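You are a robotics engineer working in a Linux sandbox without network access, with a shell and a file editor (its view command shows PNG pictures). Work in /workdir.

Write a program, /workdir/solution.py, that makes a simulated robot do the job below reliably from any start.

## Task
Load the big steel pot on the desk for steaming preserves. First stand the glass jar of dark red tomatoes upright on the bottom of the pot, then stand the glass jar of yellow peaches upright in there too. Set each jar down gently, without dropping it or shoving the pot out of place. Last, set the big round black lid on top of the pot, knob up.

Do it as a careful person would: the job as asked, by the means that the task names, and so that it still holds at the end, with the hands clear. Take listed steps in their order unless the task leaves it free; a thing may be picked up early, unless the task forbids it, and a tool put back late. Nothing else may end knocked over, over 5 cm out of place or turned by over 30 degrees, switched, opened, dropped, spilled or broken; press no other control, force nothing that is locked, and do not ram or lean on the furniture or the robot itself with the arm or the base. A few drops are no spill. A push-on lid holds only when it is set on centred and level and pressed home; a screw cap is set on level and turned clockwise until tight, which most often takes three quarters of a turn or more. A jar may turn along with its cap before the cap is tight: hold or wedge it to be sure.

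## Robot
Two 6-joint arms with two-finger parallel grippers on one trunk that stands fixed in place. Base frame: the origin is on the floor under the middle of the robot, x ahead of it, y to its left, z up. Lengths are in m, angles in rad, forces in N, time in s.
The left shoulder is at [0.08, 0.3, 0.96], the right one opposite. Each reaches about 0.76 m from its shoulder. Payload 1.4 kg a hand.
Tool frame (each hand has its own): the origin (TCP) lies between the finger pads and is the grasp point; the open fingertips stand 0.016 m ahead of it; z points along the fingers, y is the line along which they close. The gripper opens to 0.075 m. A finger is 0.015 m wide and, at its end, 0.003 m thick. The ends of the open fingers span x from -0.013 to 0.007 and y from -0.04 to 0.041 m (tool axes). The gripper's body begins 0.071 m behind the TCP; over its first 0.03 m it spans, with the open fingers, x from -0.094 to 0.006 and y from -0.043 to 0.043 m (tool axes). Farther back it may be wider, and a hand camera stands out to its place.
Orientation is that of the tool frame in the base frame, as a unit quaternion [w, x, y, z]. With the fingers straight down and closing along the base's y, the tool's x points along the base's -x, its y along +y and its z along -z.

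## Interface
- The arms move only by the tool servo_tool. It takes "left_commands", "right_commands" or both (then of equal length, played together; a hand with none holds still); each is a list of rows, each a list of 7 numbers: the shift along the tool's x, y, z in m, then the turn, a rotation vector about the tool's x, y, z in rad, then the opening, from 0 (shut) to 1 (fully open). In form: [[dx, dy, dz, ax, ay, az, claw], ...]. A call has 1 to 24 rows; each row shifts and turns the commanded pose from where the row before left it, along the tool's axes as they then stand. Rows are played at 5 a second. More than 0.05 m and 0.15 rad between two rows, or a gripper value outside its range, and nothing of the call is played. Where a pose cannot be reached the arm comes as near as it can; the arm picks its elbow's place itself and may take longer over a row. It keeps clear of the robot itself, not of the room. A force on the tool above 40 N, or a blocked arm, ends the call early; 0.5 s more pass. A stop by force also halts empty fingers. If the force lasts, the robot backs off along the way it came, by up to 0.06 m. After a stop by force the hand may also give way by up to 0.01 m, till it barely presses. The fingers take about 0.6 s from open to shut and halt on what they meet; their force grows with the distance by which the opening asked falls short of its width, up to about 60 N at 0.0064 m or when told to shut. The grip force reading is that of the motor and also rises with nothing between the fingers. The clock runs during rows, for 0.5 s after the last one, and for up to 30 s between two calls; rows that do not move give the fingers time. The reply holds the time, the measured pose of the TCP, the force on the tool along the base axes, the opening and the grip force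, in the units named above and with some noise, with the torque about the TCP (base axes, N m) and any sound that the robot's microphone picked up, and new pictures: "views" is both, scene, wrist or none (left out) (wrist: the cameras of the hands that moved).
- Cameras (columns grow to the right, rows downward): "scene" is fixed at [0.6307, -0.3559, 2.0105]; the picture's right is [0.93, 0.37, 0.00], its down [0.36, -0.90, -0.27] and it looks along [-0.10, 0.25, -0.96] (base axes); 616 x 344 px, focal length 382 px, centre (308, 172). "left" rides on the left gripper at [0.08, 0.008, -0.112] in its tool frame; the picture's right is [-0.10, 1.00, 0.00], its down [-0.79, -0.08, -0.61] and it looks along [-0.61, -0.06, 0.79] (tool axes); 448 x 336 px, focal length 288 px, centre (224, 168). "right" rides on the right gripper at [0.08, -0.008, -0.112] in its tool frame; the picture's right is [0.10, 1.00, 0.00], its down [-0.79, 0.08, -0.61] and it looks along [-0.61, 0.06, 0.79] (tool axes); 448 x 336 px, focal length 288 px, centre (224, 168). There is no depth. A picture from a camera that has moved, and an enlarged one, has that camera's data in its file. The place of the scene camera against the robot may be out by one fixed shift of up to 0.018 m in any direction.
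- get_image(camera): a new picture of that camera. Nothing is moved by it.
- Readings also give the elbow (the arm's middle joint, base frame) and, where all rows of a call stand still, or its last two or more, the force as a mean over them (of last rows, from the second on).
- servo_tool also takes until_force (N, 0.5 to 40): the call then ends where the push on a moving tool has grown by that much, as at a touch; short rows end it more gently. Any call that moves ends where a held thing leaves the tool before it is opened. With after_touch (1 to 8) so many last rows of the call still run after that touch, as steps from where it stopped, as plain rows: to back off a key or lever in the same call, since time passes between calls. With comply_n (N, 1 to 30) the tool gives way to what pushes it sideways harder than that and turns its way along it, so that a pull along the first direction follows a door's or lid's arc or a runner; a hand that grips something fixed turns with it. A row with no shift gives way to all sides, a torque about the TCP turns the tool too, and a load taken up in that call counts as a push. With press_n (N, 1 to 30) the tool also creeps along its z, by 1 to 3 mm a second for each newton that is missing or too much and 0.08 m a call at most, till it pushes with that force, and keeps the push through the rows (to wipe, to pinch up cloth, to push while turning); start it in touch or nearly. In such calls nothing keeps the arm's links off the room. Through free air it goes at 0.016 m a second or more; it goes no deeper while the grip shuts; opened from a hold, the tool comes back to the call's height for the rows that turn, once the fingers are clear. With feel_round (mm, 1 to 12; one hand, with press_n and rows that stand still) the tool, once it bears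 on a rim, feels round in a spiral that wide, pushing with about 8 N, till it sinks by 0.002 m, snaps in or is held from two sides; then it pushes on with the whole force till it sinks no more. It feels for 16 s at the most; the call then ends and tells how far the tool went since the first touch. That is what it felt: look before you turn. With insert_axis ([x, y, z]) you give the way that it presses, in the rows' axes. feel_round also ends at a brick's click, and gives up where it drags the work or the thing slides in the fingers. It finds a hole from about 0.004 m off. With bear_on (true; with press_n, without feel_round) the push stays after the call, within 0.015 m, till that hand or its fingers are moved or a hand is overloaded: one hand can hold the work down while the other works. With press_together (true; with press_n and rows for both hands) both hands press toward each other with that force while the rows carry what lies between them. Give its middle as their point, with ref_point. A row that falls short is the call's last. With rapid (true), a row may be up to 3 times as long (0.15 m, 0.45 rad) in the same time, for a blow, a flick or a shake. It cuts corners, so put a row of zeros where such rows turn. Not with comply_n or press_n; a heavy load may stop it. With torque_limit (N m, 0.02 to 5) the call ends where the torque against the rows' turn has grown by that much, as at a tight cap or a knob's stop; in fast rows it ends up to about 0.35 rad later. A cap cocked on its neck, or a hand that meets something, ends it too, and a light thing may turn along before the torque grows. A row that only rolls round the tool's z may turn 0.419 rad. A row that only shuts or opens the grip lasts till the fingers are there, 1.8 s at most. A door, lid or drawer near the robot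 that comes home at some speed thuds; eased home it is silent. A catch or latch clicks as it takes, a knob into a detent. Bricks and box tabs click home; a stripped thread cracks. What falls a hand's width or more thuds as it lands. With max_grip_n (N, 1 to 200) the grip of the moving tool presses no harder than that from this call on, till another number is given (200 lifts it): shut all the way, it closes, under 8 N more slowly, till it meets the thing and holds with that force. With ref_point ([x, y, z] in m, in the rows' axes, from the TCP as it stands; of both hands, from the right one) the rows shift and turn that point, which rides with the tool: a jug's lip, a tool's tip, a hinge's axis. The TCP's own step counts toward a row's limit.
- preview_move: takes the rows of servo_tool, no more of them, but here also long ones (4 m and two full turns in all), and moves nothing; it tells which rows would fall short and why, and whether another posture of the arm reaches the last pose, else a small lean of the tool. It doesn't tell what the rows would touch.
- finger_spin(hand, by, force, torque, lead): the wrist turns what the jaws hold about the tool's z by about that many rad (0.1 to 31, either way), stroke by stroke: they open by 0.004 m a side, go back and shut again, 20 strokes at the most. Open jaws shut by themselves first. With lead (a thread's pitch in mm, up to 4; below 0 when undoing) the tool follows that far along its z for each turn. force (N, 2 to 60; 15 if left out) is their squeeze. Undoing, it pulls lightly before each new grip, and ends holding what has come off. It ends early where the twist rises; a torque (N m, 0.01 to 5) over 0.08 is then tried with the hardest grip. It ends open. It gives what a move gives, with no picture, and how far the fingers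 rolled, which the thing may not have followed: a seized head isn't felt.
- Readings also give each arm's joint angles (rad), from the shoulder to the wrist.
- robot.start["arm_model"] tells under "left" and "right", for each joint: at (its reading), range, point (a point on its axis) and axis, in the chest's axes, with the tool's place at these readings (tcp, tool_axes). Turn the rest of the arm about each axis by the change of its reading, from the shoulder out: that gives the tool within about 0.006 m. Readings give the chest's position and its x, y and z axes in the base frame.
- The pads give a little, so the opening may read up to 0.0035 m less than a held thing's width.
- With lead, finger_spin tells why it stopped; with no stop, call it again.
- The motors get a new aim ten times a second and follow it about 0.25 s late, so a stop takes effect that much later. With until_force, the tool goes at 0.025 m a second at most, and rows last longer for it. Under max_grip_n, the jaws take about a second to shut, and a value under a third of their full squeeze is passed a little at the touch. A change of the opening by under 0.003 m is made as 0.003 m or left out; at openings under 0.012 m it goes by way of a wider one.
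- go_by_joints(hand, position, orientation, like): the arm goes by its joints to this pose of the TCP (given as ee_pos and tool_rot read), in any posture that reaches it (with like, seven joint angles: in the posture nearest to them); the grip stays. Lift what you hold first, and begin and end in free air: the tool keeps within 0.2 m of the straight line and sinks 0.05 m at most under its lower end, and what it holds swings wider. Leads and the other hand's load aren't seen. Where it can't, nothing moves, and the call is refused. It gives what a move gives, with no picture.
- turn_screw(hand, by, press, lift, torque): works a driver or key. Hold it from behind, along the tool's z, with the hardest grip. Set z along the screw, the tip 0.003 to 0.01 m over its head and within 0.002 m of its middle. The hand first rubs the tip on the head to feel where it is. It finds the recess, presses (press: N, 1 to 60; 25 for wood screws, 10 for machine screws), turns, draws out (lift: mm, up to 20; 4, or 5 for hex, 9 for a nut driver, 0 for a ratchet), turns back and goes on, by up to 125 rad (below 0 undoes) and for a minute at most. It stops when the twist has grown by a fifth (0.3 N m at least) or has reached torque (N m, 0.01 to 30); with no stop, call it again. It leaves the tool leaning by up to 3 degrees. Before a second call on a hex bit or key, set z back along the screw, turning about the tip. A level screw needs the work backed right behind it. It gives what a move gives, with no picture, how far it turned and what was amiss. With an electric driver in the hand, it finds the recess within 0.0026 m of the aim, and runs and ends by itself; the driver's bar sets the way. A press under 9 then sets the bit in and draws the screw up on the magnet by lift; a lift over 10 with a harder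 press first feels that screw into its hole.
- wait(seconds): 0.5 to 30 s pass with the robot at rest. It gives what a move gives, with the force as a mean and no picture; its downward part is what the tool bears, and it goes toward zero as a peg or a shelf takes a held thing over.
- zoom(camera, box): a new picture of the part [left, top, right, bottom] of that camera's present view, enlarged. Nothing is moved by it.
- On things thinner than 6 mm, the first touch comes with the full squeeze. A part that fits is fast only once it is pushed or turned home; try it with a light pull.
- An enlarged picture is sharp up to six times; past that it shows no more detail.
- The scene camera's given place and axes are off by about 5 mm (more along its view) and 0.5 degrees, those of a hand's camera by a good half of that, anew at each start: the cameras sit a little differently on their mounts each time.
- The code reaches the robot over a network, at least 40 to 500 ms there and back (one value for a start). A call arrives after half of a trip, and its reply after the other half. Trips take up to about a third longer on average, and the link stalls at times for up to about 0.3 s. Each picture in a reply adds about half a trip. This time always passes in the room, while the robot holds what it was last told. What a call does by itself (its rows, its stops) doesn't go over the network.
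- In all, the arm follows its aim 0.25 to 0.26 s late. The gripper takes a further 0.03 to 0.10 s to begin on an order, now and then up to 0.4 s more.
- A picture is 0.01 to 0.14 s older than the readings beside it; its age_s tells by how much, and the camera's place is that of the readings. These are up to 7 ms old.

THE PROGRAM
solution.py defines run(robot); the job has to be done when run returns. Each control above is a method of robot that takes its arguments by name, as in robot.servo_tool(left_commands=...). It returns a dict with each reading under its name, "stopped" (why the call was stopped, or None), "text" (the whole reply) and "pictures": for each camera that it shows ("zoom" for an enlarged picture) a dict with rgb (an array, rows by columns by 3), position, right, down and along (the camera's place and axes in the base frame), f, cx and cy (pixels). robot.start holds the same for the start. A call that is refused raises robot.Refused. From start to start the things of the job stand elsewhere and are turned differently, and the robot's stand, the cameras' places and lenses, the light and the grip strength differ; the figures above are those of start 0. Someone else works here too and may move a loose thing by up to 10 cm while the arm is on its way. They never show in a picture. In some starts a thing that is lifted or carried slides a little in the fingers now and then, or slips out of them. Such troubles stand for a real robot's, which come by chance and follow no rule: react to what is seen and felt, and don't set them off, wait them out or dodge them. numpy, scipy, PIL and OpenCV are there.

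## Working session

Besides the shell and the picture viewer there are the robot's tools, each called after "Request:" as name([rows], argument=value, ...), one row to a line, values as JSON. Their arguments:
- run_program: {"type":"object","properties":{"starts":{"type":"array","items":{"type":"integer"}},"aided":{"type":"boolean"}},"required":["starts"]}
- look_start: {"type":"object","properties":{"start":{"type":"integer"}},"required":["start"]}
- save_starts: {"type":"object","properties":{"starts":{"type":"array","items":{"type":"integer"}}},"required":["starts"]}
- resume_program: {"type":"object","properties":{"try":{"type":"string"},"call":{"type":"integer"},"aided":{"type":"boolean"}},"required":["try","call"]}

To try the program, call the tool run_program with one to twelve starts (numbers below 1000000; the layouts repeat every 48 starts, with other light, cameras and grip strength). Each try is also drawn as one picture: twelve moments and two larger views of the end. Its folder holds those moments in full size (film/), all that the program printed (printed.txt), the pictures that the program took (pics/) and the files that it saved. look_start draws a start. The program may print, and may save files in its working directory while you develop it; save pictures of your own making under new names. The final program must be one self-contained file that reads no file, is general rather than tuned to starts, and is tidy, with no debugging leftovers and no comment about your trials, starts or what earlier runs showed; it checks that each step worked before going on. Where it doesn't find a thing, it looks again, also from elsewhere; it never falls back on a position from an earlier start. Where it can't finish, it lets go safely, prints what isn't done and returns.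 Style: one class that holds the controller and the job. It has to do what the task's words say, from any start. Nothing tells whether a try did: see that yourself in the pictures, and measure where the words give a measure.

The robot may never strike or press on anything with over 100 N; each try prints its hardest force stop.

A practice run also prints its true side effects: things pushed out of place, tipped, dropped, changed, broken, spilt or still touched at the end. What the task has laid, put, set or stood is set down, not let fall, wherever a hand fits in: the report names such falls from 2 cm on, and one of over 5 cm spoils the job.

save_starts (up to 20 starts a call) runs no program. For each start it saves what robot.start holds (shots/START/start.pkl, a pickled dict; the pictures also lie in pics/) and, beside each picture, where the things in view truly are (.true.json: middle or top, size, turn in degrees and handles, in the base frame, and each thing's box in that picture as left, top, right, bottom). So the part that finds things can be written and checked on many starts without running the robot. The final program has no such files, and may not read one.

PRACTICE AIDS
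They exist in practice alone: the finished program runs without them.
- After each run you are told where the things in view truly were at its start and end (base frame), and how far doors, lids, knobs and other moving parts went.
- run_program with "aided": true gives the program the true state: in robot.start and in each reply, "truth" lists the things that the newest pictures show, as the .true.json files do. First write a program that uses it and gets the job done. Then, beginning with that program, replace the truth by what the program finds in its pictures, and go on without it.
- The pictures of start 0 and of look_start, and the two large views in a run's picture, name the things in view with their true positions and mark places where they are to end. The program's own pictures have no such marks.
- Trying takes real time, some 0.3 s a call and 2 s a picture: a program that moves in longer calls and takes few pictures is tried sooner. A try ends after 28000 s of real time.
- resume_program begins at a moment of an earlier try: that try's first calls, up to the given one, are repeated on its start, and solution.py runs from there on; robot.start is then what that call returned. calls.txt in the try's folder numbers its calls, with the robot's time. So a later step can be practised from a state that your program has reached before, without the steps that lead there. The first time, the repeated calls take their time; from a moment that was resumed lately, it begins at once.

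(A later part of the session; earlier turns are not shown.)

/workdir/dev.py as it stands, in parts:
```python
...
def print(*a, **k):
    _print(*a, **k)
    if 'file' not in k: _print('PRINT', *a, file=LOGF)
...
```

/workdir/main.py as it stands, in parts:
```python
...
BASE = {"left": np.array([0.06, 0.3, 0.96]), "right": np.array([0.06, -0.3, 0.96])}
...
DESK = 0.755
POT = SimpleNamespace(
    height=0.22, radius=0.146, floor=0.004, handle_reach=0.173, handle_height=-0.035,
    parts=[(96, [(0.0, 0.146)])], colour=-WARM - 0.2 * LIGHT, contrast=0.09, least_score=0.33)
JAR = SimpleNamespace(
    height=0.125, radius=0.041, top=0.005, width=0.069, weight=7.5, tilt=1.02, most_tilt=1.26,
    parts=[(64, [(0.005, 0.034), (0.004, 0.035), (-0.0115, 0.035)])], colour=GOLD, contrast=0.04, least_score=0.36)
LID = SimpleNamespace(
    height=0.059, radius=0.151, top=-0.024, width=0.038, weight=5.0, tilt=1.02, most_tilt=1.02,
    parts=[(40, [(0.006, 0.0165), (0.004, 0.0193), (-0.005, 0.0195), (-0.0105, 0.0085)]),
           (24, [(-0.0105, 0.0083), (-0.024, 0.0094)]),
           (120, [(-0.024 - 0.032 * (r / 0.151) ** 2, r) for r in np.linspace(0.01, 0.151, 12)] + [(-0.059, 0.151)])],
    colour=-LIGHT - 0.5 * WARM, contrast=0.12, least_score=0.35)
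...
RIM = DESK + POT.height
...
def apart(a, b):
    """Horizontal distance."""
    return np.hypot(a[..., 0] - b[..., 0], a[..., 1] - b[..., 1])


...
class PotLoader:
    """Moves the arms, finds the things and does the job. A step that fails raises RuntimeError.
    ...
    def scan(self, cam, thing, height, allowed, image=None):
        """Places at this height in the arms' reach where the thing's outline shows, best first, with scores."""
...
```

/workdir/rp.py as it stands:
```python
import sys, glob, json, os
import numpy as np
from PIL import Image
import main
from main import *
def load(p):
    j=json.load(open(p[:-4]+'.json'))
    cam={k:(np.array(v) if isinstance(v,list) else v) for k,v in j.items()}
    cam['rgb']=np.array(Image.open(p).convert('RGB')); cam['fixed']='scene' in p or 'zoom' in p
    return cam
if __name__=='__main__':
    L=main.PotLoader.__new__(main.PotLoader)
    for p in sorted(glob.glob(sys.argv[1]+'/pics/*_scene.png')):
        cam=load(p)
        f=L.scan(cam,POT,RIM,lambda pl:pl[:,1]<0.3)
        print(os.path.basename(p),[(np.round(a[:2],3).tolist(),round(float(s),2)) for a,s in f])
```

```bash
cd /workdir && cp main.py solution.py && awk 'length>120' solution.py | wc -l && sed -n 243,266p solution.py
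```

```text
0


def edge_scores(cam, image, thing, shape, centres, blur):
    """How well the outline, put at each centre, follows edges that are bright on the inside.

    What the pot's wall mirrors may turn its edge round, which does not count against it. Over the
    dark pot the lid's edge may run either way; there its plain face tells it from the rim.
    """
    smooth = cv2.GaussianBlur(image, (0, 0), blur)
    slope = np.stack([cv2.Sobel(smooth, -1, 1, 0), cv2.Sobel(smooth, -1, 0, 1)], -1) * (-2.5 * blur / 8)
    field = slope / (np.linalg.norm(slope, axis=-1, keepdims=True) + 1.5 * thing.contrast)
    scores = []
    for batch in np.array_split(centres, len(centres) // 3000 + 1):
        pixels, normals = pixels_and_normals(cam, batch[:, None] + shape[0], shape[1])
        edges = np.nan_to_num(sample(field, pixels) * normals).sum(-1)
        if thing is POT:
            edges = np.maximum(edges, 0)
        elif thing is LID and cam["fixed"] and centres[:, 2].mean() > RIM:
            within = sample(field, project(cam, batch[:, None] + 0.9 * shape[0]))
            edges = np.abs(edges) - 2 * np.nan_to_num(within ** 2).sum(-1)
        scores.append(edges.mean(-1))
    return np.concatenate(scores)
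```

Request:
run_program(starts=[2019,2027,2055,2048,3027,3035,3063,3056,3032,3047,3067,3033], aided=false)

```text
start 2019: the program ran to its end; ended at 263 s after 151 calls; force stops 0; side effects: none; picture: runs/028_start2019/film.png
truly, at the start (base frame, m): preserving jar middle [0.489, -0.485, 0.82], turned -152.0 degrees; stock pot top [0.664, -0.113, 0.759], turned -91.0 degrees; preserving jar middle [0.657, -0.475, 0.82], turned -173.0 degrees; stock pot lid middle [0.649, 0.259, 0.787], turned -100.0 degrees; steel stock pot middle [0.664, -0.113, 0.865], turned -91.0 degrees
truly, at the end (base frame, m): stock pot lid middle [0.663, -0.115, 1.007], turned -136.0 degrees; steel stock pot middle [0.664, -0.113, 0.865], turned -91.0 degrees
Done.

start 2027: the program ran to its end; ended at 198 s after 124 calls; force stops 0; side effects: none; picture: runs/028_start2027/film.png
truly, at the start (base frame, m): preserving jar middle [0.426, -0.396, 0.82], turned -4.0 degrees; stock pot top [0.504, -0.125, 0.759], turned 102.0 degrees; preserving jar middle [0.536, -0.5, 0.82], turned 24.0 degrees; stock pot lid middle [0.507, 0.278, 0.787], turned -89.0 degrees; steel stock pot middle [0.504, -0.125, 0.865], turned 102.0 degrees; paper towel roll middle [0.81, 0.475, 0.895], turned 0.0 degrees
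truly, at the end (base frame, m): stock pot lid middle [0.509, -0.127, 1.007], turned -131.0 degrees; steel stock pot middle [0.504, -0.125, 0.865], turned 102.0 degrees; filament printer door middle [0.495, 0.817, 1.099], turned to 0.0 degrees (shut 0.0, open 100.0); filament spool middle [0.745, 0.574, 0.996], turned 0.0 degrees
truly, parts that move: filament printer door turns from 0 (shut) to 100 (open) degrees: 0 at the start, 0 to 0 on the way, 0 at the end
Done.

start 2055: the program ran to its end; ended at 228 s after 119 calls; force stops 0; side effects: none; picture: runs/028_start2055/film.png
truly, at the start (base frame, m): preserving jar middle [0.445, -0.39, 0.82], turned 74.0 degrees; stock pot top [0.598, -0.025, 0.759], turned 99.0 degrees; preserving jar middle [0.616, -0.313, 0.82], turned -134.0 degrees; stock pot lid middle [0.508, 0.338, 0.787], turned 88.0 degrees; steel stock pot middle [0.598, -0.025, 0.865], turned 99.0 degrees
truly, at the end (base frame, m): stock pot lid middle [0.597, -0.025, 1.007], turned 52.0 degrees; steel stock pot middle [0.598, -0.025, 0.865], turned 99.0 degrees
Done.

start 2048: the program ran to its end; ended at 247 s after 148 calls; force stops 0; side effects: none; picture: runs/028_start2048/film.png
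truly, at the start (base frame, m): preserving jar middle [0.423, -0.541, 0.82], turned 134.0 degrees; stock pot top [0.523, -0.234, 0.759], turned 92.0 degrees; preserving jar middle [0.585, -0.45, 0.82], turned 167.0 degrees; stock pot lid middle [0.627, 0.178, 0.787], turned -178.0 degrees; steel stock pot middle [0.523, -0.234, 0.865], turned 92.0 degrees; filament spool middle [0.795, 0.474, 0.996], turned 0.0 degrees
truly, at the end (base frame, m): stock pot lid middle [0.524, -0.235, 1.007], turned 153.0 degrees; steel stock pot middle [0.523, -0.234, 0.865], turned 92.0 degrees
Done.

start 3027: the program ran to its end; ended at 306 s after 163 calls; force stops 0; side effects: none; picture: runs/028_start3027/film.png
truly, at the start (base frame, m): preserving jar middle [0.489, -0.485, 0.82], turned -152.0 degrees; stock pot top [0.664, -0.113, 0.759], turned -91.0 degrees; preserving jar middle [0.657, -0.475, 0.82], turned -173.0 degrees; stock pot lid middle [0.649, 0.259, 0.787], turned -100.0 degrees; steel stock pot middle [0.664, -0.113, 0.865], turned -91.0 degrees
truly, at the end (base frame, m): stock pot lid middle [0.661, -0.117, 1.007], turned -136.0 degrees; steel stock pot middle [0.664, -0.113, 0.865], turned -91.0 degrees
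Trouble: the thing is not where it was seen.
Done.

start 3035: the program ran to its end; ended at 193 s after 123 calls; force stops 0; side effects: none; picture: runs/028_start3035/film.png
truly, at the start (base frame, m): preserving jar middle [0.426, -0.396, 0.82], turned -4.0 degrees; stock pot top [0.504, -0.125, 0.759], turned 102.0 degrees; preserving jar middle [0.536, -0.5, 0.82], turned 24.0 degrees; stock pot lid middle [0.507, 0.278, 0.787], turned -89.0 degrees; steel stock pot middle [0.504, -0.125, 0.865], turned 102.0 degrees; paper towel roll middle [0.81, 0.475, 0.895], turned 0.0 degrees
truly, at the end (base frame, m): stock pot lid middle [0.502, -0.126, 1.007], turned -130.0 degrees; steel stock pot middle [0.504, -0.125, 0.865], turned 102.0 degrees; filament spool middle [0.745, 0.574, 0.996], turned 0.0 degrees
Done.

start 3063: the program ran to its end; ended at 223 s after 123 calls; force stops 0; side effects: none; picture: runs/028_start3063/film.png
truly, at the start (base frame, m): preserving jar middle [0.445, -0.39, 0.82], turned 74.0 degrees; stock pot top [0.598, -0.025, 0.759], turned 99.0 degrees; preserving jar middle [0.616, -0.313, 0.82], turned -134.0 degrees; stock pot lid middle [0.508, 0.338, 0.787], turned 88.0 degrees; steel stock pot middle [0.598, -0.025, 0.865], turned 99.0 degrees
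truly, at the end (base frame, m): stock pot lid middle [0.598, -0.029, 1.007], turned 49.0 degrees; steel stock pot middle [0.598, -0.025, 0.865], turned 99.0 degrees
Done.

start 3056: the program ran to its end; ended at 248 s after 152 calls; force stops 0; side effects: none; picture: runs/028_start3056/film.png
truly, at the start (base frame, m): preserving jar middle [0.423, -0.541, 0.82], turned 134.0 degrees; stock pot top [0.523, -0.234, 0.759], turned 92.0 degrees; preserving jar middle [0.585, -0.45, 0.82], turned 167.0 degrees; stock pot lid middle [0.627, 0.178, 0.787], turned -178.0 degrees; steel stock pot middle [0.523, -0.234, 0.865], turned 92.0 degrees; filament spool middle [0.795, 0.474, 0.996], turned 0.0 degrees
truly, at the end (base frame, m): stock pot lid middle [0.525, -0.233, 1.007], turned 150.0 degrees; steel stock pot middle [0.523, -0.234, 0.865], turned 92.0 degrees
Done.

start 3032: the program ran to its end; ended at 197 s after 124 calls; force stops 0; side effects: none; picture: runs/028_start3032/film.png
truly, at the start (base frame, m): preserving jar middle [0.483, -0.374, 0.82], turned 9.0 degrees; stock pot top [0.52, -0.089, 0.759], turned 81.0 degrees; preserving jar middle [0.61, -0.471, 0.82], turned -34.0 degrees; stock pot lid middle [0.53, 0.276, 0.787], turned -90.0 degrees; steel stock pot middle [0.52, -0.089, 0.865], turned 81.0 degrees
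truly, at the end (base frame, m): stock pot lid middle [0.522, -0.093, 1.007], turned -129.0 degrees; steel stock pot middle [0.52, -0.089, 0.865], turned 81.0 degrees
Done.

start 3047: the program ran to its end; ended at 282 s after 156 calls; force stops 0; side effects: none; picture: runs/028_start3047/film.png
truly, at the start (base frame, m): preserving jar middle [0.543, -0.445, 0.82], turned 151.0 degrees; stock pot top [0.576, -0.193, 0.759], turned -98.0 degrees; preserving jar middle [0.662, -0.494, 0.82], turned 105.0 degrees; stock pot lid middle [0.628, 0.186, 0.787], turned -86.0 degrees; steel stock pot middle [0.576, -0.193, 0.865], turned -98.0 degrees
truly, at the end (base frame, m): stock pot lid middle [0.575, -0.192, 1.007], turned -121.0 degrees; steel stock pot middle [0.576, -0.193, 0.865], turned -98.0 degrees
Done.

start 3067: the program ran to its end; ended at 232 s after 130 calls; force stops 0; side effects: none; picture: runs/028_start3067/film.png
truly, at the start (base frame, m): preserving jar middle [0.426, -0.426, 0.82], turned 29.0 degrees; stock pot top [0.525, -0.075, 0.759], turned -27.0 degrees; preserving jar middle [0.598, -0.481, 0.82], turned -92.0 degrees; stock pot lid middle [0.522, 0.33, 0.787], turned 91.0 degrees; steel stock pot middle [0.525, -0.075, 0.865], turned -27.0 degrees
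truly, at the end (base frame, m): stock pot lid middle [0.525, -0.076, 1.007], turned 48.0 degrees; steel stock pot middle [0.525, -0.075, 0.865], turned -27.0 degrees
Trouble: the thing is not where it was seen.
Done.

start 3033: the program ran to its end; ended at 282 s after 153 calls; force stops 0; side effects: none; picture: runs/028_start3033/film.png
truly, at the start (base frame, m): preserving jar middle [0.536, -0.528, 0.82], turned -108.0 degrees; stock pot top [0.679, -0.136, 0.759], turned -2.0 degrees; preserving jar middle [0.664, -0.49, 0.82], turned -132.0 degrees; stock pot lid middle [0.631, 0.255, 0.787], turned -5.0 degrees; steel stock pot middle [0.679, -0.136, 0.865], turned -2.0 degrees
truly, at the end (base frame, m): stock pot lid middle [0.679, -0.138, 1.007], turned -43.0 degrees; steel stock pot middle [0.679, -0.136, 0.865], turned -2.0 degrees
truly, parts that move: filament printer door turns from 0 (shut) to 100 (open) degrees: 0 at the start, 0 to 0 on the way, 0 at the end
Done.
```

```bash
cd /workdir && cmp main.py solution.py && python mg.py 028 && python chk.py 028
```

```text
jar desk true [('3027', 0.39), ('3047', 0.42), ('2048', 0.42), ('3032', 0.43), ('2055', 0.44), ('3033', 0.45)]
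jar desk false [('3027', 0.21), ('2019', 0.19), ('2027', 0.19), ('3056', 0.18), ('3035', 0.18), ('3063', 0.18)]
jar pot true [('3027', 0.47), ('3056', 0.48), ('2048', 0.49), ('2019', 0.49), ('3032', 0.5), ('3047', 0.5)]
jar pot false [('2027', 0.22), ('3032', 0.22), ('3035', 0.21), ('2055', 0.18), ('2019', 0.17), ('3063', 0.16)]
jar wall gap [('2019', 4.29), ('3027', 6.91), ('3047', 11.22), ('3035', 11.71), ('3033', 16.25), ('2027', 18.18)]
jar-jar gap [('3033', 30.01), ('3056', 40.38), ('2055', 42.85), ('3063', 44.18), ('2048', 47.03), ('3032', 54.85)]
lid desk true [('3063', 0.6), ('2019', 0.6), ('2055', 0.64), ('3027', 0.66), ('3032', 0.68), ('3033', 0.75)]
lid desk false [('2055', 0.2), ('3033', 0.19), ('3063', 0.16), ('3027', 0.15), ('2027', 0.15), ('2048', 0.15)]
lid pot true [('3067', 0.58), ('2027', 0.58), ('3035', 0.59), ('3032', 0.61), ('2048', 0.62), ('3027', 0.63)]
lid pot false [('3033', 0.14), ('2055', 0.11), ('2019', 0.11), ('3035', 0.09), ('3047', 0.09), ('2048', 0.08)]
sweeps [('2019', 0.0), ('2027', 0.0), ('2048', 0.0), ('2055', 0.0), ('3027', 0.0), ('3032', 0.0)]
```

View /tmp/m.png

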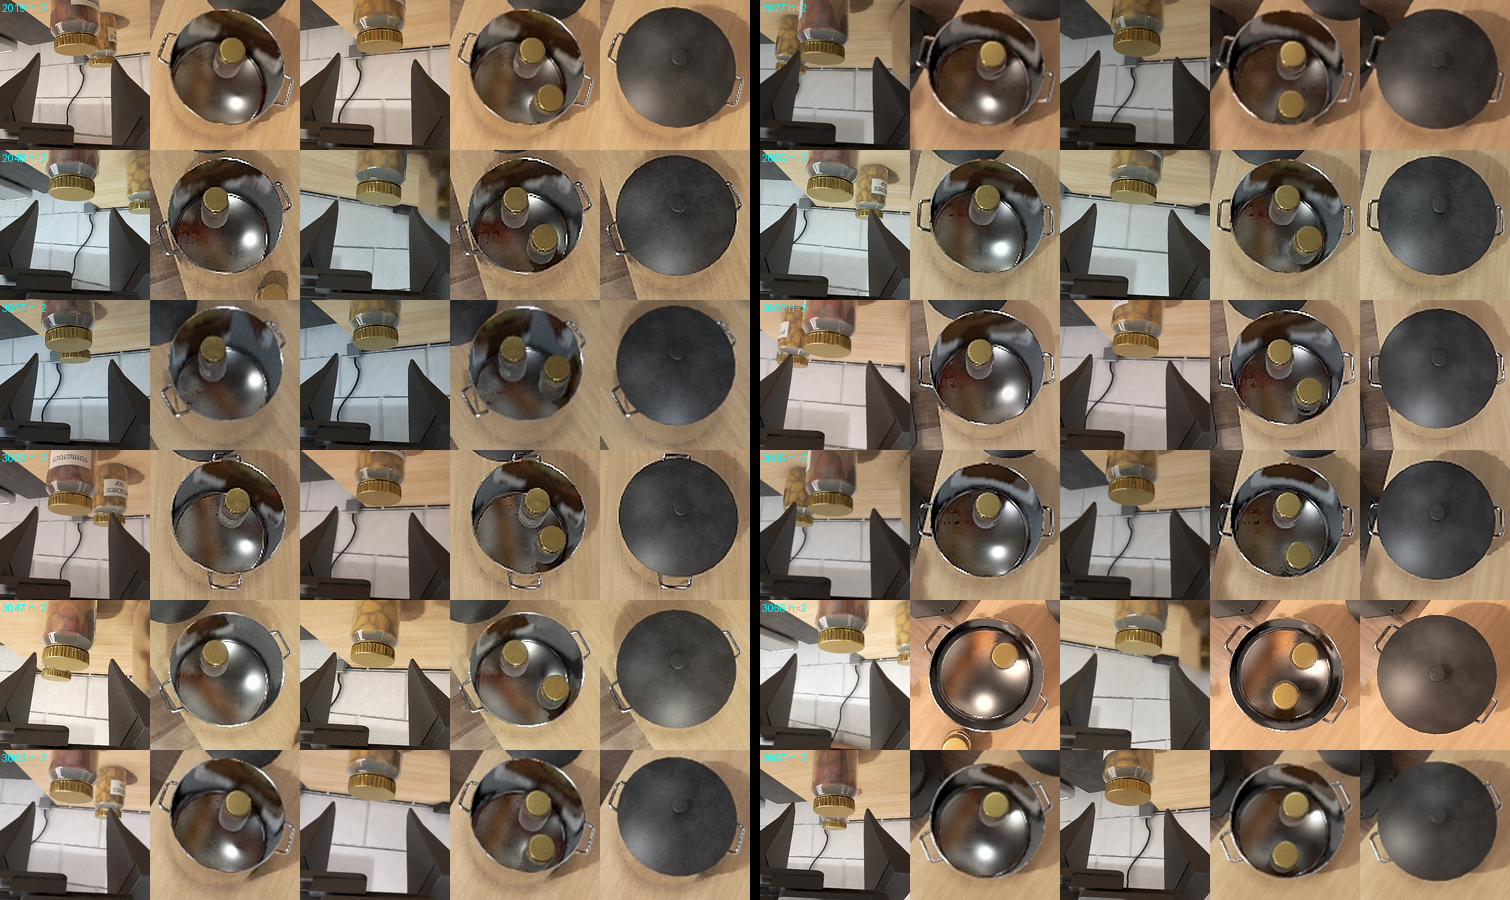

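```bash
cd /workdir && cat > js.py <<'EOF'
"""Jar scores on the desk in every saved scene picture with the arms parked or before a jar."""
from rp import *
from multiprocessing import Pool
def one(d):
    L=main.PotLoader.__new__(main.PotLoader)
    pics=sorted(glob.glob(d+'/pics/*.png'))
    num=lambda p:int(os.path.basename(p)[:3])
    zooms=[p for p in pics if 'zoom' in p]
    sc=[p for p in pics if 'scene' in p]
    if len(zooms)<2: return None
    cam=load(sc[1]); p0=L.scan(cam,POT,RIM,lambda pl:pl[:,1]<0.3)[0][0]
    free=lambda pl:(apart(pl,p0)>0.18)&(apart(pl,BASE['right'])<0.78)
    j=L.scan(cam,JAR,DESK+JAR.height,free)
    e=L.scan(load(sc[-1]),JAR,DESK+JAR.height,free)
    # pictures taken with the hand before a jar: best peak away from the jars known from the picture before
    worst=0
    for a,b in zip(pics,pics[1:]):
        if 'right' in a and 'scene' in b and num(b)==num(a)+1 and b<zooms[1]:
            s=L.scan(load(b),JAR,DESK+JAR.height,free)
            worst=max(worst,s[2][1])
    return d,j[1][1],j[2][1],e[0][1],worst
if __name__=='__main__':
    dirs=[d for r in sys.argv[1:] for d in sorted(glob.glob(f'runs/{r}_start*'))]
    res=[r for r in Pool(2).map(one,dirs) if r]
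    print(len(res))
    for k,name,rev in ((1,'true',False),(2,'false first',True),(3,'false empty desk',True),(4,'false beside hand',True)):
        print(name,[(r[0][5:],round(float(r[k]),2)) for r in sorted(res,key=lambda r:r[k],reverse=rev)[:7]])
    t=np.array([r[1] for r in res]); print(t.mean(),t.std())
EOF
time python js.py 014 015 016 017 018 021 024 025 026 027 028
```

```text
128
true [('014_start32', 0.38), ('028_start3027', 0.39), ('014_start21', 0.4), ('024_start2028', 0.4), ('015_start15', 0.4), ('026_start2050', 0.4), ('016_start516', 0.4)]
false first [('015_start24', 0.23), ('021_start24', 0.23), ('025_start2037', 0.22), ('021_start1136', 0.22), ('024_start2016', 0.21), ('017_start1018', 0.21), ('016_start513', 0.21)]
false empty desk [('018_start1065', 0.25), ('015_start24', 0.23), ('021_start24', 0.23), ('024_start2016', 0.22), ('021_start1136', 0.21), ('025_start2037', 0.21), ('025_start2017', 0.21)]
false beside hand [('025_start2037', 0.31), ('015_start24', 0.31), ('021_start24', 0.3), ('024_start2016', 0.29), ('028_start3027', 0.29), ('024_start2025', 0.27), ('015_start23', 0.26)]
0.45584424596411116 0.035447373737222614
real	0m50.836s
user	1m32.533s
sys	0m7.377s
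```

```bash
cd /workdir && sed -i 's/colour=GOLD, contrast=0.04, least_score=0.36/colour=GOLD, contrast=0.04, least_score=0.33/' main.py && cp main.py solution.py && diff main_v24.py solution.py; ls runs | grep -E 'start(40[0-9][0-9]|50[0-9][0-9])$' | wc -l
```

```text
51c51
<     parts=[(64, [(0.005, 0.034), (0.004, 0.035), (-0.0115, 0.035)])], colour=GOLD, contrast=0.04, least_score=0.36)
---
>     parts=[(64, [(0.005, 0.034), (0.004, 0.035), (-0.0115, 0.035)])], colour=GOLD, contrast=0.04, least_score=0.33)
248c248,249
<     Over the dark pot the lid's edge may run either way; there its plain face tells it from the rim.
---
>     What the pot's wall mirrors may turn its edge round, which does not count against it. Over the
>     dark pot the lid's edge may run either way; there its plain face tells it from the rim.
257c258,260
<         if thing is LID and cam["fixed"] and centres[:, 2].mean() > RIM:
---
>         if thing is POT:
>             edges = np.maximum(edges, 0)
>         elif thing is LID and cam["fixed"] and centres[:, 2].mean() > RIM:
0
```

Request:
run_program(starts=[4032,4035,4039,4043,4047,4051,4056,4059,4064,4067,4072,4076], aided=false)

```text
start 4032: the program ran to its end; ended at 207 s after 123 calls; force stops 0; side effects: none; picture: runs/029_start4032/film.png
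truly, at the start (base frame, m): preserving jar middle [0.546, -0.457, 0.82], turned -123.0 degrees; stock pot top [0.629, -0.057, 0.759], turned 93.0 degrees; preserving jar middle [0.6, -0.301, 0.82], turned -18.0 degrees; stock pot lid middle [0.599, 0.32, 0.787], turned -107.0 degrees; steel stock pot middle [0.629, -0.057, 0.865], turned 93.0 degrees
truly, at the end (base frame, m): stock pot lid middle [0.625, -0.058, 1.007], turned -143.0 degrees; steel stock pot middle [0.629, -0.057, 0.865], turned 93.0 degrees
Done.

start 4035: the program ran to its end; ended at 301 s after 160 calls; force stops 0; side effects: none; picture: runs/029_start4035/film.png
truly, at the start (base frame, m): preserving jar middle [0.489, -0.485, 0.82], turned -152.0 degrees; stock pot top [0.664, -0.113, 0.759], turned -91.0 degrees; preserving jar middle [0.657, -0.475, 0.82], turned -173.0 degrees; stock pot lid middle [0.649, 0.259, 0.787], turned -100.0 degrees; steel stock pot middle [0.664, -0.113, 0.865], turned -91.0 degrees
truly, at the end (base frame, m): stock pot lid middle [0.663, -0.116, 1.007], turned -135.0 degrees; steel stock pot middle [0.664, -0.113, 0.865], turned -91.0 degrees
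Done.

start 4039: the program ran to its end; ended at 227 s after 121 calls; force stops 0; side effects: none; picture: runs/029_start4039/film.png
truly, at the start (base frame, m): preserving jar middle [0.525, -0.496, 0.82], turned 3.0 degrees; stock pot top [0.675, -0.219, 0.759], turned -94.0 degrees; preserving jar middle [0.669, -0.496, 0.82], turned -81.0 degrees; stock pot lid middle [0.54, 0.211, 0.787], turned -95.0 degrees; steel stock pot middle [0.675, -0.219, 0.865], turned -94.0 degrees
truly, at the end (base frame, m): stock pot lid middle [0.677, -0.221, 1.007], turned -133.0 degrees; steel stock pot middle [0.675, -0.219, 0.865], turned -94.0 degrees; filament printer door middle [0.595, 0.717, 1.099], turned to 0.0 degrees (shut 0.0, open 100.0)
truly, parts that move: filament printer door turns from 0 (shut) to 100 (open) degrees: 0 at the start, 0 to 0 on the way, 0 at the end; filament printer start button slides from 0 (shut) to 5 (open) mm: -0 at the start, -0 to -0 on the way, -0 at the end
Done.

start 4043: the program ran to its end; ended at 245 s after 130 calls; force stops 0; side effects: none; picture: runs/029_start4043/film.png
truly, at the start (base frame, m): preserving jar middle [0.426, -0.396, 0.82], turned -4.0 degrees; stock pot top [0.504, -0.125, 0.759], turned 102.0 degrees; preserving jar middle [0.536, -0.5, 0.82], turned 24.0 degrees; stock pot lid middle [0.507, 0.278, 0.787], turned -89.0 degrees; steel stock pot middle [0.504, -0.125, 0.865], turned 102.0 degrees; paper towel roll middle [0.81, 0.475, 0.895], turned 0.0 degrees
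truly, at the end (base frame, m): stock pot lid middle [0.505, -0.128, 1.007], turned -131.0 degrees; steel stock pot middle [0.504, -0.125, 0.865], turned 102.0 degrees; filament spool middle [0.745, 0.574, 0.996], turned 0.0 degrees
Trouble: the thing is not where it was seen.
Done.

start 4047: the program ran to its end; ended at 218 s after 126 calls; force stops 0; side effects: none; picture: runs/029_start4047/film.png
truly, at the start (base frame, m): preserving jar middle [0.444, -0.453, 0.82], turned -2.0 degrees; stock pot top [0.622, -0.199, 0.759], turned -7.0 degrees; preserving jar middle [0.578, -0.509, 0.82], turned -8.0 degrees; stock pot lid middle [0.529, 0.186, 0.787], turned -173.0 degrees; steel stock pot middle [0.622, -0.199, 0.865], turned -7.0 degrees; filament spool middle [0.795, 0.474, 0.996], turned 0.0 degrees
truly, at the end (base frame, m): stock pot lid middle [0.624, -0.202, 1.007], turned 149.0 degrees; steel stock pot middle [0.622, -0.199, 0.865], turned -7.0 degrees
truly, parts that move: printer job dial turns from 0 (shut) to 150 (open) degrees: 0 at the start, 0 to 0 on the way, 0 at the end; filament printer door turns from 0 (shut) to 100 (open) degrees: 0 at the start, 0 to 0 on the way, 0 at the end; filament printer start button slides from 0 (shut) to 5 (open) mm: -0 at the start, -0 to -0 on the way, -0 at the end
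Done.

start 4051: the program ran to its end; ended at 221 s after 125 calls; force stops 0; side effects: none; picture: runs/029_start4051/film.png
truly, at the start (base frame, m): preserving jar middle [0.433, -0.455, 0.82], turned 81.0 degrees; stock pot top [0.467, -0.13, 0.759], turned -81.0 degrees; preserving jar middle [0.556, -0.381, 0.82], turned -36.0 degrees; stock pot lid middle [0.56, 0.283, 0.787], turned 101.0 degrees; steel stock pot middle [0.467, -0.13, 0.865], turned -81.0 degrees; filament spool middle [0.745, 0.524, 0.996], turned 0.0 degrees; paper towel roll middle [0.81, 0.425, 0.895], turned 0.0 degrees
truly, at the end (base frame, m): stock pot lid middle [0.468, -0.131, 1.007], turned 57.0 degrees; steel stock pot middle [0.467, -0.13, 0.865], turned -81.0 degrees; filament spool middle [0.745, 0.524, 0.996], turned 0.0 degrees
Done.

start 4056: the program ran to its end; ended at 195 s after 121 calls; force stops 0; side effects: none; picture: runs/029_start4056/film.png
truly, at the start (base frame, m): preserving jar middle [0.419, -0.486, 0.82], turned 115.0 degrees; stock pot top [0.52, -0.166, 0.759], turned 177.0 degrees; preserving jar middle [0.566, -0.595, 0.82], turned -26.0 degrees; stock pot lid middle [0.544, 0.234, 0.787], turned -81.0 degrees; steel stock pot middle [0.52, -0.166, 0.865], turned 177.0 degrees; filament spool middle [0.745, 0.474, 0.996], turned 0.0 degrees; paper towel roll middle [0.81, 0.375, 0.895], turned 0.0 degrees
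truly, at the end (base frame, m): stock pot lid middle [0.52, -0.167, 1.007], turned -119.0 degrees; steel stock pot middle [0.52, -0.166, 0.865], turned 177.0 degrees; filament spool middle [0.745, 0.474, 0.996], turned 0.0 degrees
Done.

start 4059: the program ran to its end; ended at 244 s after 153 calls; force stops 0; side effects: none; picture: runs/029_start4059/film.png
truly, at the start (base frame, m): preserving jar middle [0.477, -0.391, 0.82], turned -91.0 degrees; stock pot top [0.643, -0.124, 0.759], turned 79.0 degrees; preserving jar middle [0.679, -0.524, 0.82], turned 68.0 degrees; stock pot lid middle [0.548, 0.255, 0.787], turned -100.0 degrees; steel stock pot middle [0.643, -0.124, 0.865], turned 79.0 degrees
truly, at the end (base frame, m): stock pot lid middle [0.646, -0.126, 1.007], turned -135.0 degrees; steel stock pot middle [0.643, -0.124, 0.865], turned 79.0 degrees
Done.

start 4064: the program ran to its end; ended at 261 s after 162 calls; force stops 0; side effects: none; picture: runs/029_start4064/film.png
truly, at the start (base frame, m): preserving jar middle [0.423, -0.541, 0.82], turned 134.0 degrees; stock pot top [0.523, -0.234, 0.759], turned 92.0 degrees; preserving jar middle [0.585, -0.45, 0.82], turned 167.0 degrees; stock pot lid middle [0.627, 0.178, 0.787], turned -178.0 degrees; steel stock pot middle [0.523, -0.234, 0.865], turned 92.0 degrees; filament spool middle [0.795, 0.474, 0.996], turned 0.0 degrees
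truly, at the end (base frame, m): stock pot lid middle [0.525, -0.233, 1.007], turned 152.0 degrees; steel stock pot middle [0.523, -0.234, 0.865], turned 92.0 degrees; filament printer door middle [0.545, 0.717, 1.099], turned to 0.0 degrees (shut 0.0, open 100.0)
truly, parts that move: filament printer door turns from 0 (shut) to 100 (open) degrees: 0 at the start, 0 to 0 on the way, 0 at the end
Trouble: the thing is not where it was seen.
Done.

start 4067: the program ran to its end; ended at 203 s after 127 calls; force stops 0; side effects: none; picture: runs/029_start4067/film.png
truly, at the start (base frame, m): preserving jar middle [0.493, -0.552, 0.82], turned -76.0 degrees; stock pot top [0.54, -0.166, 0.759], turned 84.0 degrees; preserving jar middle [0.618, -0.509, 0.82], turned 9.0 degrees; stock pot lid middle [0.56, 0.239, 0.787], turned -97.0 degrees; steel stock pot middle [0.54, -0.166, 0.865], turned 84.0 degrees
truly, at the end (base frame, m): stock pot lid middle [0.539, -0.169, 1.007], turned -136.0 degrees; steel stock pot middle [0.54, -0.166, 0.865], turned 84.0 degrees
Done.

start 4072: the program ran to its end; ended at 262 s after 147 calls; force stops 0; side effects: none; picture: runs/029_start4072/film.png
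truly, at the start (base frame, m): preserving jar middle [0.46, -0.403, 0.82], turned 110.0 degrees; stock pot top [0.61, -0.1, 0.759], turned 30.0 degrees; preserving jar middle [0.593, -0.441, 0.82], turned 58.0 degrees; stock pot lid middle [0.505, 0.327, 0.787], turned -80.0 degrees; steel stock pot middle [0.61, -0.1, 0.865], turned 30.0 degrees
truly, at the end (base frame, m): stock pot lid middle [0.615, -0.1, 1.007], turned -123.0 degrees; steel stock pot middle [0.61, -0.1, 0.865], turned 30.0 degrees
Done.

start 4076: the program ran to its end; ended at 305 s after 155 calls; force stops 0; side effects: none; picture: runs/029_start4076/film.png
truly, at the start (base frame, m): preserving jar middle [0.56, -0.42, 0.82], turned 4.0 degrees; stock pot top [0.657, -0.176, 0.759], turned -82.0 degrees; preserving jar middle [0.676, -0.471, 0.82], turned -151.0 degrees; stock pot lid middle [0.615, 0.241, 0.787], turned -87.0 degrees; steel stock pot middle [0.657, -0.176, 0.865], turned -82.0 degrees
truly, at the end (base frame, m): stock pot lid middle [0.657, -0.178, 1.007], turned -131.0 degrees; steel stock pot middle [0.657, -0.176, 0.865], turned -82.0 degrees; filament printer door middle [0.595, 0.767, 1.099], turned to 0.0 degrees (shut 0.0, open 100.0)
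truly, parts that move: filament printer door turns from 0 (shut) to 100 (open) degrees: 0 at the start, 0 to 0 on the way, 0 at the end
Trouble: the thing is not where it was seen.
Done.
```

Request:
run_program(starts=[5041,5045,5049,5052,5057,5061,5065,5069,5074,5078,5082,5087], aided=false)

```text
start 5041: the program ran to its end; ended at 227 s after 117 calls; force stops 0; side effects: none; picture: runs/030_start5041/film.png
truly, at the start (base frame, m): preserving jar middle [0.424, -0.474, 0.82], turned 96.0 degrees; stock pot top [0.58, -0.071, 0.759], turned -94.0 degrees; preserving jar middle [0.555, -0.333, 0.82], turned 36.0 degrees; stock pot lid middle [0.555, 0.309, 0.787], turned -16.0 degrees; steel stock pot middle [0.58, -0.071, 0.865], turned -94.0 degrees; paper towel roll middle [0.81, 0.475, 0.895], turned 0.0 degrees
truly, at the end (base frame, m): stock pot lid middle [0.579, -0.073, 1.007], turned -52.0 degrees; steel stock pot middle [0.58, -0.071, 0.865], turned -93.0 degrees; filament spool middle [0.745, 0.574, 0.996], turned 0.0 degrees
Done.

start 5045: the program ran to its end; ended at 284 s after 163 calls; force stops 0; side effects: none; picture: runs/030_start5045/film.png
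truly, at the start (base frame, m): preserving jar middle [0.568, -0.535, 0.82], turned 109.0 degrees; stock pot top [0.633, -0.17, 0.759], turned 2.0 degrees; preserving jar middle [0.68, -0.41, 0.82], turned 0.0 degrees; stock pot lid middle [0.594, 0.258, 0.787], turned -8.0 degrees; steel stock pot middle [0.633, -0.17, 0.865], turned 2.0 degrees
truly, at the end (base frame, m): stock pot lid middle [0.635, -0.17, 1.007], turned -55.0 degrees; steel stock pot middle [0.633, -0.17, 0.865], turned 2.0 degrees
truly, parts that move: filament printer door turns from 0 (shut) to 100 (open) degrees: 0 at the start, 0 to 0 on the way, 0 at the end
Trouble: the thing is not where it was seen.
Done.

start 5049: the program ran to its end; ended at 264 s after 157 calls; force stops 0; side effects: none; picture: runs/030_start5049/film.png
truly, at the start (base frame, m): preserving jar middle [0.536, -0.528, 0.82], turned -108.0 degrees; stock pot top [0.679, -0.136, 0.759], turned -2.0 degrees; preserving jar middle [0.664, -0.49, 0.82], turned -132.0 degrees; stock pot lid middle [0.631, 0.255, 0.787], turned -5.0 degrees; steel stock pot middle [0.679, -0.136, 0.865], turned -2.0 degrees
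truly, at the end (base frame, m): stock pot lid middle [0.683, -0.137, 1.007], turned -42.0 degrees; steel stock pot middle [0.679, -0.136, 0.865], turned -2.0 degrees; filament printer door middle [0.595, 0.767, 1.099], turned to 0.0 degrees (shut 0.0, open 100.0)
truly, parts that move: filament printer door turns from 0 (shut) to 100 (open) degrees: 0 at the start, 0 to 0 on the way, 0 at the end
Trouble: the thing is not where it was seen.
Done.

start 5052: the program ran to its end; ended at 278 s after 164 calls; force stops 0; side effects: none; picture: runs/030_start5052/film.png
truly, at the start (base frame, m): preserving jar middle [0.47, -0.497, 0.82], turned -6.0 degrees; stock pot top [0.62, -0.193, 0.759], turned -5.0 degrees; preserving jar middle [0.659, -0.584, 0.82], turned 134.0 degrees; stock pot lid middle [0.59, 0.203, 0.787], turned 7.0 degrees; steel stock pot middle [0.62, -0.193, 0.865], turned -5.0 degrees
truly, at the end (base frame, m): stock pot lid middle [0.621, -0.197, 1.007], turned -37.0 degrees; steel stock pot middle [0.62, -0.193, 0.865], turned -5.0 degrees
truly, parts that move: filament printer door turns from 0 (shut) to 100 (open) degrees: 0 at the start, 0 to 0 on the way, 0 at the end; filament printer start button slides from 0 (shut) to 5 (open) mm: -0 at the start, -0 to -0 on the way, -0 at the end
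Trouble: the thing is no longer before the hand.
Done.

start 5057: the program ran to its end; ended at 210 s after 123 calls; force stops 0; side effects: none; picture: runs/030_start5057/film.png
truly, at the start (base frame, m): preserving jar middle [0.505, -0.472, 0.82], turned 148.0 degrees; stock pot top [0.519, -0.138, 0.759], turned -84.0 degrees; preserving jar middle [0.627, -0.376, 0.82], turned -166.0 degrees; stock pot lid middle [0.551, 0.25, 0.787], turned 94.0 degrees; steel stock pot middle [0.519, -0.138, 0.865], turned -84.0 degrees
truly, at the end (base frame, m): stock pot lid middle [0.52, -0.141, 1.007], turned 56.0 degrees; steel stock pot middle [0.519, -0.138, 0.865], turned -84.0 degrees
Done.

start 5061: the program ran to its end; ended at 270 s after 161 calls; force stops 0; side effects: none; picture: runs/030_start5061/film.png
truly, at the start (base frame, m): preserving jar middle [0.503, -0.579, 0.82], turned 47.0 degrees; stock pot top [0.627, -0.21, 0.759], turned -177.0 degrees; preserving jar middle [0.678, -0.477, 0.82], turned -15.0 degrees; stock pot lid middle [0.615, 0.228, 0.787], turned -13.0 degrees; steel stock pot middle [0.627, -0.21, 0.865], turned -177.0 degrees
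truly, at the end (base frame, m): stock pot lid middle [0.63, -0.212, 1.007], turned -62.0 degrees; steel stock pot middle [0.627, -0.21, 0.865], turned -177.0 degrees
truly, parts that move: filament printer door turns from 0 (shut) to 100 (open) degrees: 0 at the start, 0 to 0 on the way, 0 at the end; filament printer start button slides from 0 (shut) to 5 (open) mm: -0 at the start, -0 to -0 on the way, -0 at the end
Trouble: the thing is not where it was seen.
Done.

start 5065: the program ran to its end; ended at 220 s after 120 calls; force stops 0; side effects: none; picture: runs/030_start5065/film.png
truly, at the start (base frame, m): preserving jar middle [0.48, -0.413, 0.82], turned -76.0 degrees; stock pot top [0.589, -0.091, 0.759], turned -106.0 degrees; preserving jar middle [0.62, -0.374, 0.82], turned 107.0 degrees; stock pot lid middle [0.613, 0.311, 0.787], turned -82.0 degrees; steel stock pot middle [0.589, -0.091, 0.865], turned -106.0 degrees
truly, at the end (base frame, m): stock pot lid middle [0.588, -0.09, 1.007], turned -119.0 degrees; steel stock pot middle [0.589, -0.091, 0.865], turned -106.0 degrees
Trouble: the thing is not where it was seen.
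Done.

start 5069: the program ran to its end; ended at 217 s after 129 calls; force stops 0; side effects: none; picture: runs/030_start5069/film.png
truly, at the start (base frame, m): preserving jar middle [0.577, -0.399, 0.82], turned 7.0 degrees; stock pot top [0.542, -0.144, 0.759], turned -1.0 degrees; preserving jar middle [0.637, -0.537, 0.82], turned -137.0 degrees; stock pot lid middle [0.541, 0.223, 0.787], turned -179.0 degrees; steel stock pot middle [0.542, -0.144, 0.865], turned -1.0 degrees
truly, at the end (base frame, m): stock pot lid middle [0.545, -0.145, 1.007], turned 148.0 degrees; steel stock pot middle [0.542, -0.144, 0.865], turned -1.0 degrees
Trouble: the thing is not where it was seen.
Done.

start 5074: the program ran to its end; ended at 234 s after 148 calls; force stops 0; side effects: none; picture: runs/030_start5074/film.png
truly, at the start (base frame, m): preserving jar middle [0.463, -0.398, 0.82], turned -9.0 degrees; stock pot top [0.614, -0.147, 0.759], turned -93.0 degrees; preserving jar middle [0.659, -0.417, 0.82], turned 18.0 degrees; stock pot lid middle [0.592, 0.235, 0.787], turned -5.0 degrees; steel stock pot middle [0.614, -0.147, 0.865], turned -93.0 degrees
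truly, at the end (base frame, m): stock pot lid middle [0.618, -0.148, 1.007], turned -43.0 degrees; steel stock pot middle [0.614, -0.147, 0.865], turned -93.0 degrees; filament printer door middle [0.595, 0.767, 1.099], turned to 0.0 degrees (shut 0.0, open 100.0)
truly, parts that move: filament printer door turns from 0 (shut) to 100 (open) degrees: 0 at the start, 0 to 0 on the way, 0 at the end
Done.

start 5078: the program ran to its end; ended at 231 s after 129 calls; force stops 0; side effects: none; picture: runs/030_start5078/film.png
truly, at the start (base frame, m): preserving jar middle [0.439, -0.524, 0.82], turned 161.0 degrees; stock pot top [0.493, -0.187, 0.759], turned 4.0 degrees; preserving jar middle [0.587, -0.444, 0.82], turned -4.0 degrees; stock pot lid middle [0.628, 0.249, 0.787], turned 178.0 degrees; steel stock pot middle [0.493, -0.187, 0.865], turned 4.0 degrees; filament spool middle [0.795, 0.474, 0.996], turned 0.0 degrees
truly, at the end (base frame, m): stock pot lid middle [0.496, -0.188, 1.007], turned 136.0 degrees; steel stock pot middle [0.493, -0.187, 0.865], turned 4.0 degrees; filament printer door middle [0.545, 0.717, 1.099], turned to 0.0 degrees (shut 0.0, open 100.0)
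truly, parts that move: filament printer door turns from 0 (shut) to 100 (open) degrees: 0 at the start, 0 to 0 on the way, 0 at the end
Trouble: the thing is not where it was seen.
Done.

start 5082: the program ran to its end; ended at 221 s after 123 calls; force stops 0; side effects: none; picture: runs/030_start5082/film.png
truly, at the start (base frame, m): preserving jar middle [0.474, -0.384, 0.82], turned 51.0 degrees; stock pot top [0.574, -0.151, 0.759], turned -91.0 degrees; preserving jar middle [0.613, -0.428, 0.82], turned -13.0 degrees; stock pot lid middle [0.503, 0.248, 0.787], turned 174.0 degrees; steel stock pot middle [0.574, -0.151, 0.865], turned -91.0 degrees
truly, at the end (base frame, m): stock pot lid middle [0.573, -0.149, 1.007], turned 139.0 degrees; steel stock pot middle [0.574, -0.151, 0.865], turned -91.0 degrees; filament printer door middle [0.545, 0.817, 1.099], turned to 0.0 degrees (shut 0.0, open 100.0)
truly, parts that move: filament printer door turns from 0 (shut) to 100 (open) degrees: 0 at the start, 0 to 0 on the way, 0 at the end
Trouble: the thing is not where it was seen.
Done.

start 5087: the program ran to its end; ended at 213 s after 127 calls; force stops 0; side effects: none; picture: runs/030_start5087/film.png
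truly, at the start (base frame, m): preserving jar middle [0.493, -0.446, 0.82], turned 99.0 degrees; stock pot top [0.63, -0.146, 0.759], turned -92.0 degrees; preserving jar middle [0.601, -0.463, 0.82], turned -4.0 degrees; stock pot lid middle [0.505, 0.257, 0.787], turned -102.0 degrees; steel stock pot middle [0.63, -0.146, 0.865], turned -92.0 degrees
truly, at the end (base frame, m): stock pot lid middle [0.633, -0.147, 1.007], turned -139.0 degrees; steel stock pot middle [0.63, -0.146, 0.865], turned -92.0 degrees; filament printer door middle [0.545, 0.767, 1.099], turned to 0.0 degrees (shut 0.0, open 100.0)
truly, parts that move: filament printer door turns from 0 (shut) to 100 (open) degrees: 0 at the start, 0 to 0 on the way, 0 at the end; filament printer start button slides from 0 (shut) to 5 (open) mm: -0 at the start, -0 to -0 on the way, -0 at the end
Done.
```

```bash
cd /workdir && cmp main.py solution.py && cmp solution.py runs/030_start5087/solution.py && python chk.py 029 && cp /tmp/m.png /tmp/m29.png && python chk.py 030 && cp /tmp/m.png /tmp/m30.png && python mg.py 029 030 && cat > mv.py <<'EOF'
"""For tries with a retry: did a jar or the lid really shift between the pictures round an approach?"""
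from rp import *
L=main.PotLoader.__new__(main.PotLoader)
for d in [d for r in sys.argv[1:] for d in sorted(glob.glob(f'runs/{r}_start*'))]:
    if 'Trouble' not in open(d+'/printed.txt').read(): continue
    pics=sorted(glob.glob(d+'/pics/*.png')); sc=[p for p in pics if 'scene' in p][1:]
    num=lambda p:int(os.path.basename(p)[:3])
    cam=load(sc[0]); p0=L.scan(cam,POT,RIM,lambda pl:pl[:,1]<0.3)[0][0]
    free=lambda pl:(apart(pl,p0)>0.18)&(apart(pl,BASE['right'])<0.78)
    beside=lambda pl:(apart(pl,p0)>0.2)&(np.abs(pl[:,0]-0.6)<0.2)
    j0=[p for p,s in L.scan(cam,JAR,DESK+JAR.height,free)[:2]]; l0=L.scan(cam,LID,DESK+LID.height,beside)[0][0]
    jm=lm=0; last=None
    for a,p in zip(pics,pics[1:]):
        if 'scene' not in p or p<sc[0]: continue
        cam=load(p)
        for q,s in L.scan(cam,JAR,DESK+JAR.height,free):
            if s>0.37: jm=max(jm,min(apart(q,j) for j in j0))
        q,s=L.scan(cam,LID,DESK+LID.height,beside)[0]
        if s>0.55 and lm==0 and apart(q,l0)>0.012: lm=apart(q,l0); last=(os.path.basename(a),os.path.basename(p))
    print(d[-4:],'jar shift %.0f mm'%(jm*1000),'first lid shift %.0f mm'%(lm*1000),last)
EOF
python mv.py 029 030
```

```text
Traceback (most recent call last):
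  File "/workdir/chk.py", line 37, in <module>
    far=[a for a,b in zip(before,before[1:]) if kind(a)=='right' and kind(b)=='scene' and num(b)==num(a)+1 and num(a)<num(dn)][-1]
        ~~~~~~~~~~~~~~~~~~~~~~~~~~~~~~~~~~~~~~~~~~~~~~~~~~~~~~~~~~~~~~~~~~~~~~~~~~~~~~~~~~~~~~~~~~~~~~~~~~~~~~~~~~~~~~~~~~~~~~^^^^
IndexError: list index out of range
python3.13: can't open file '/workdir/mv.py': [Errno 2] No such file or directory
```

View /tmp/m29.png

```text
The path /tmp/m29.png does not exist. Please provide a valid path.
```

View /tmp/m30.png

```text
The path /tmp/m30.png does not exist. Please provide a valid path.
```

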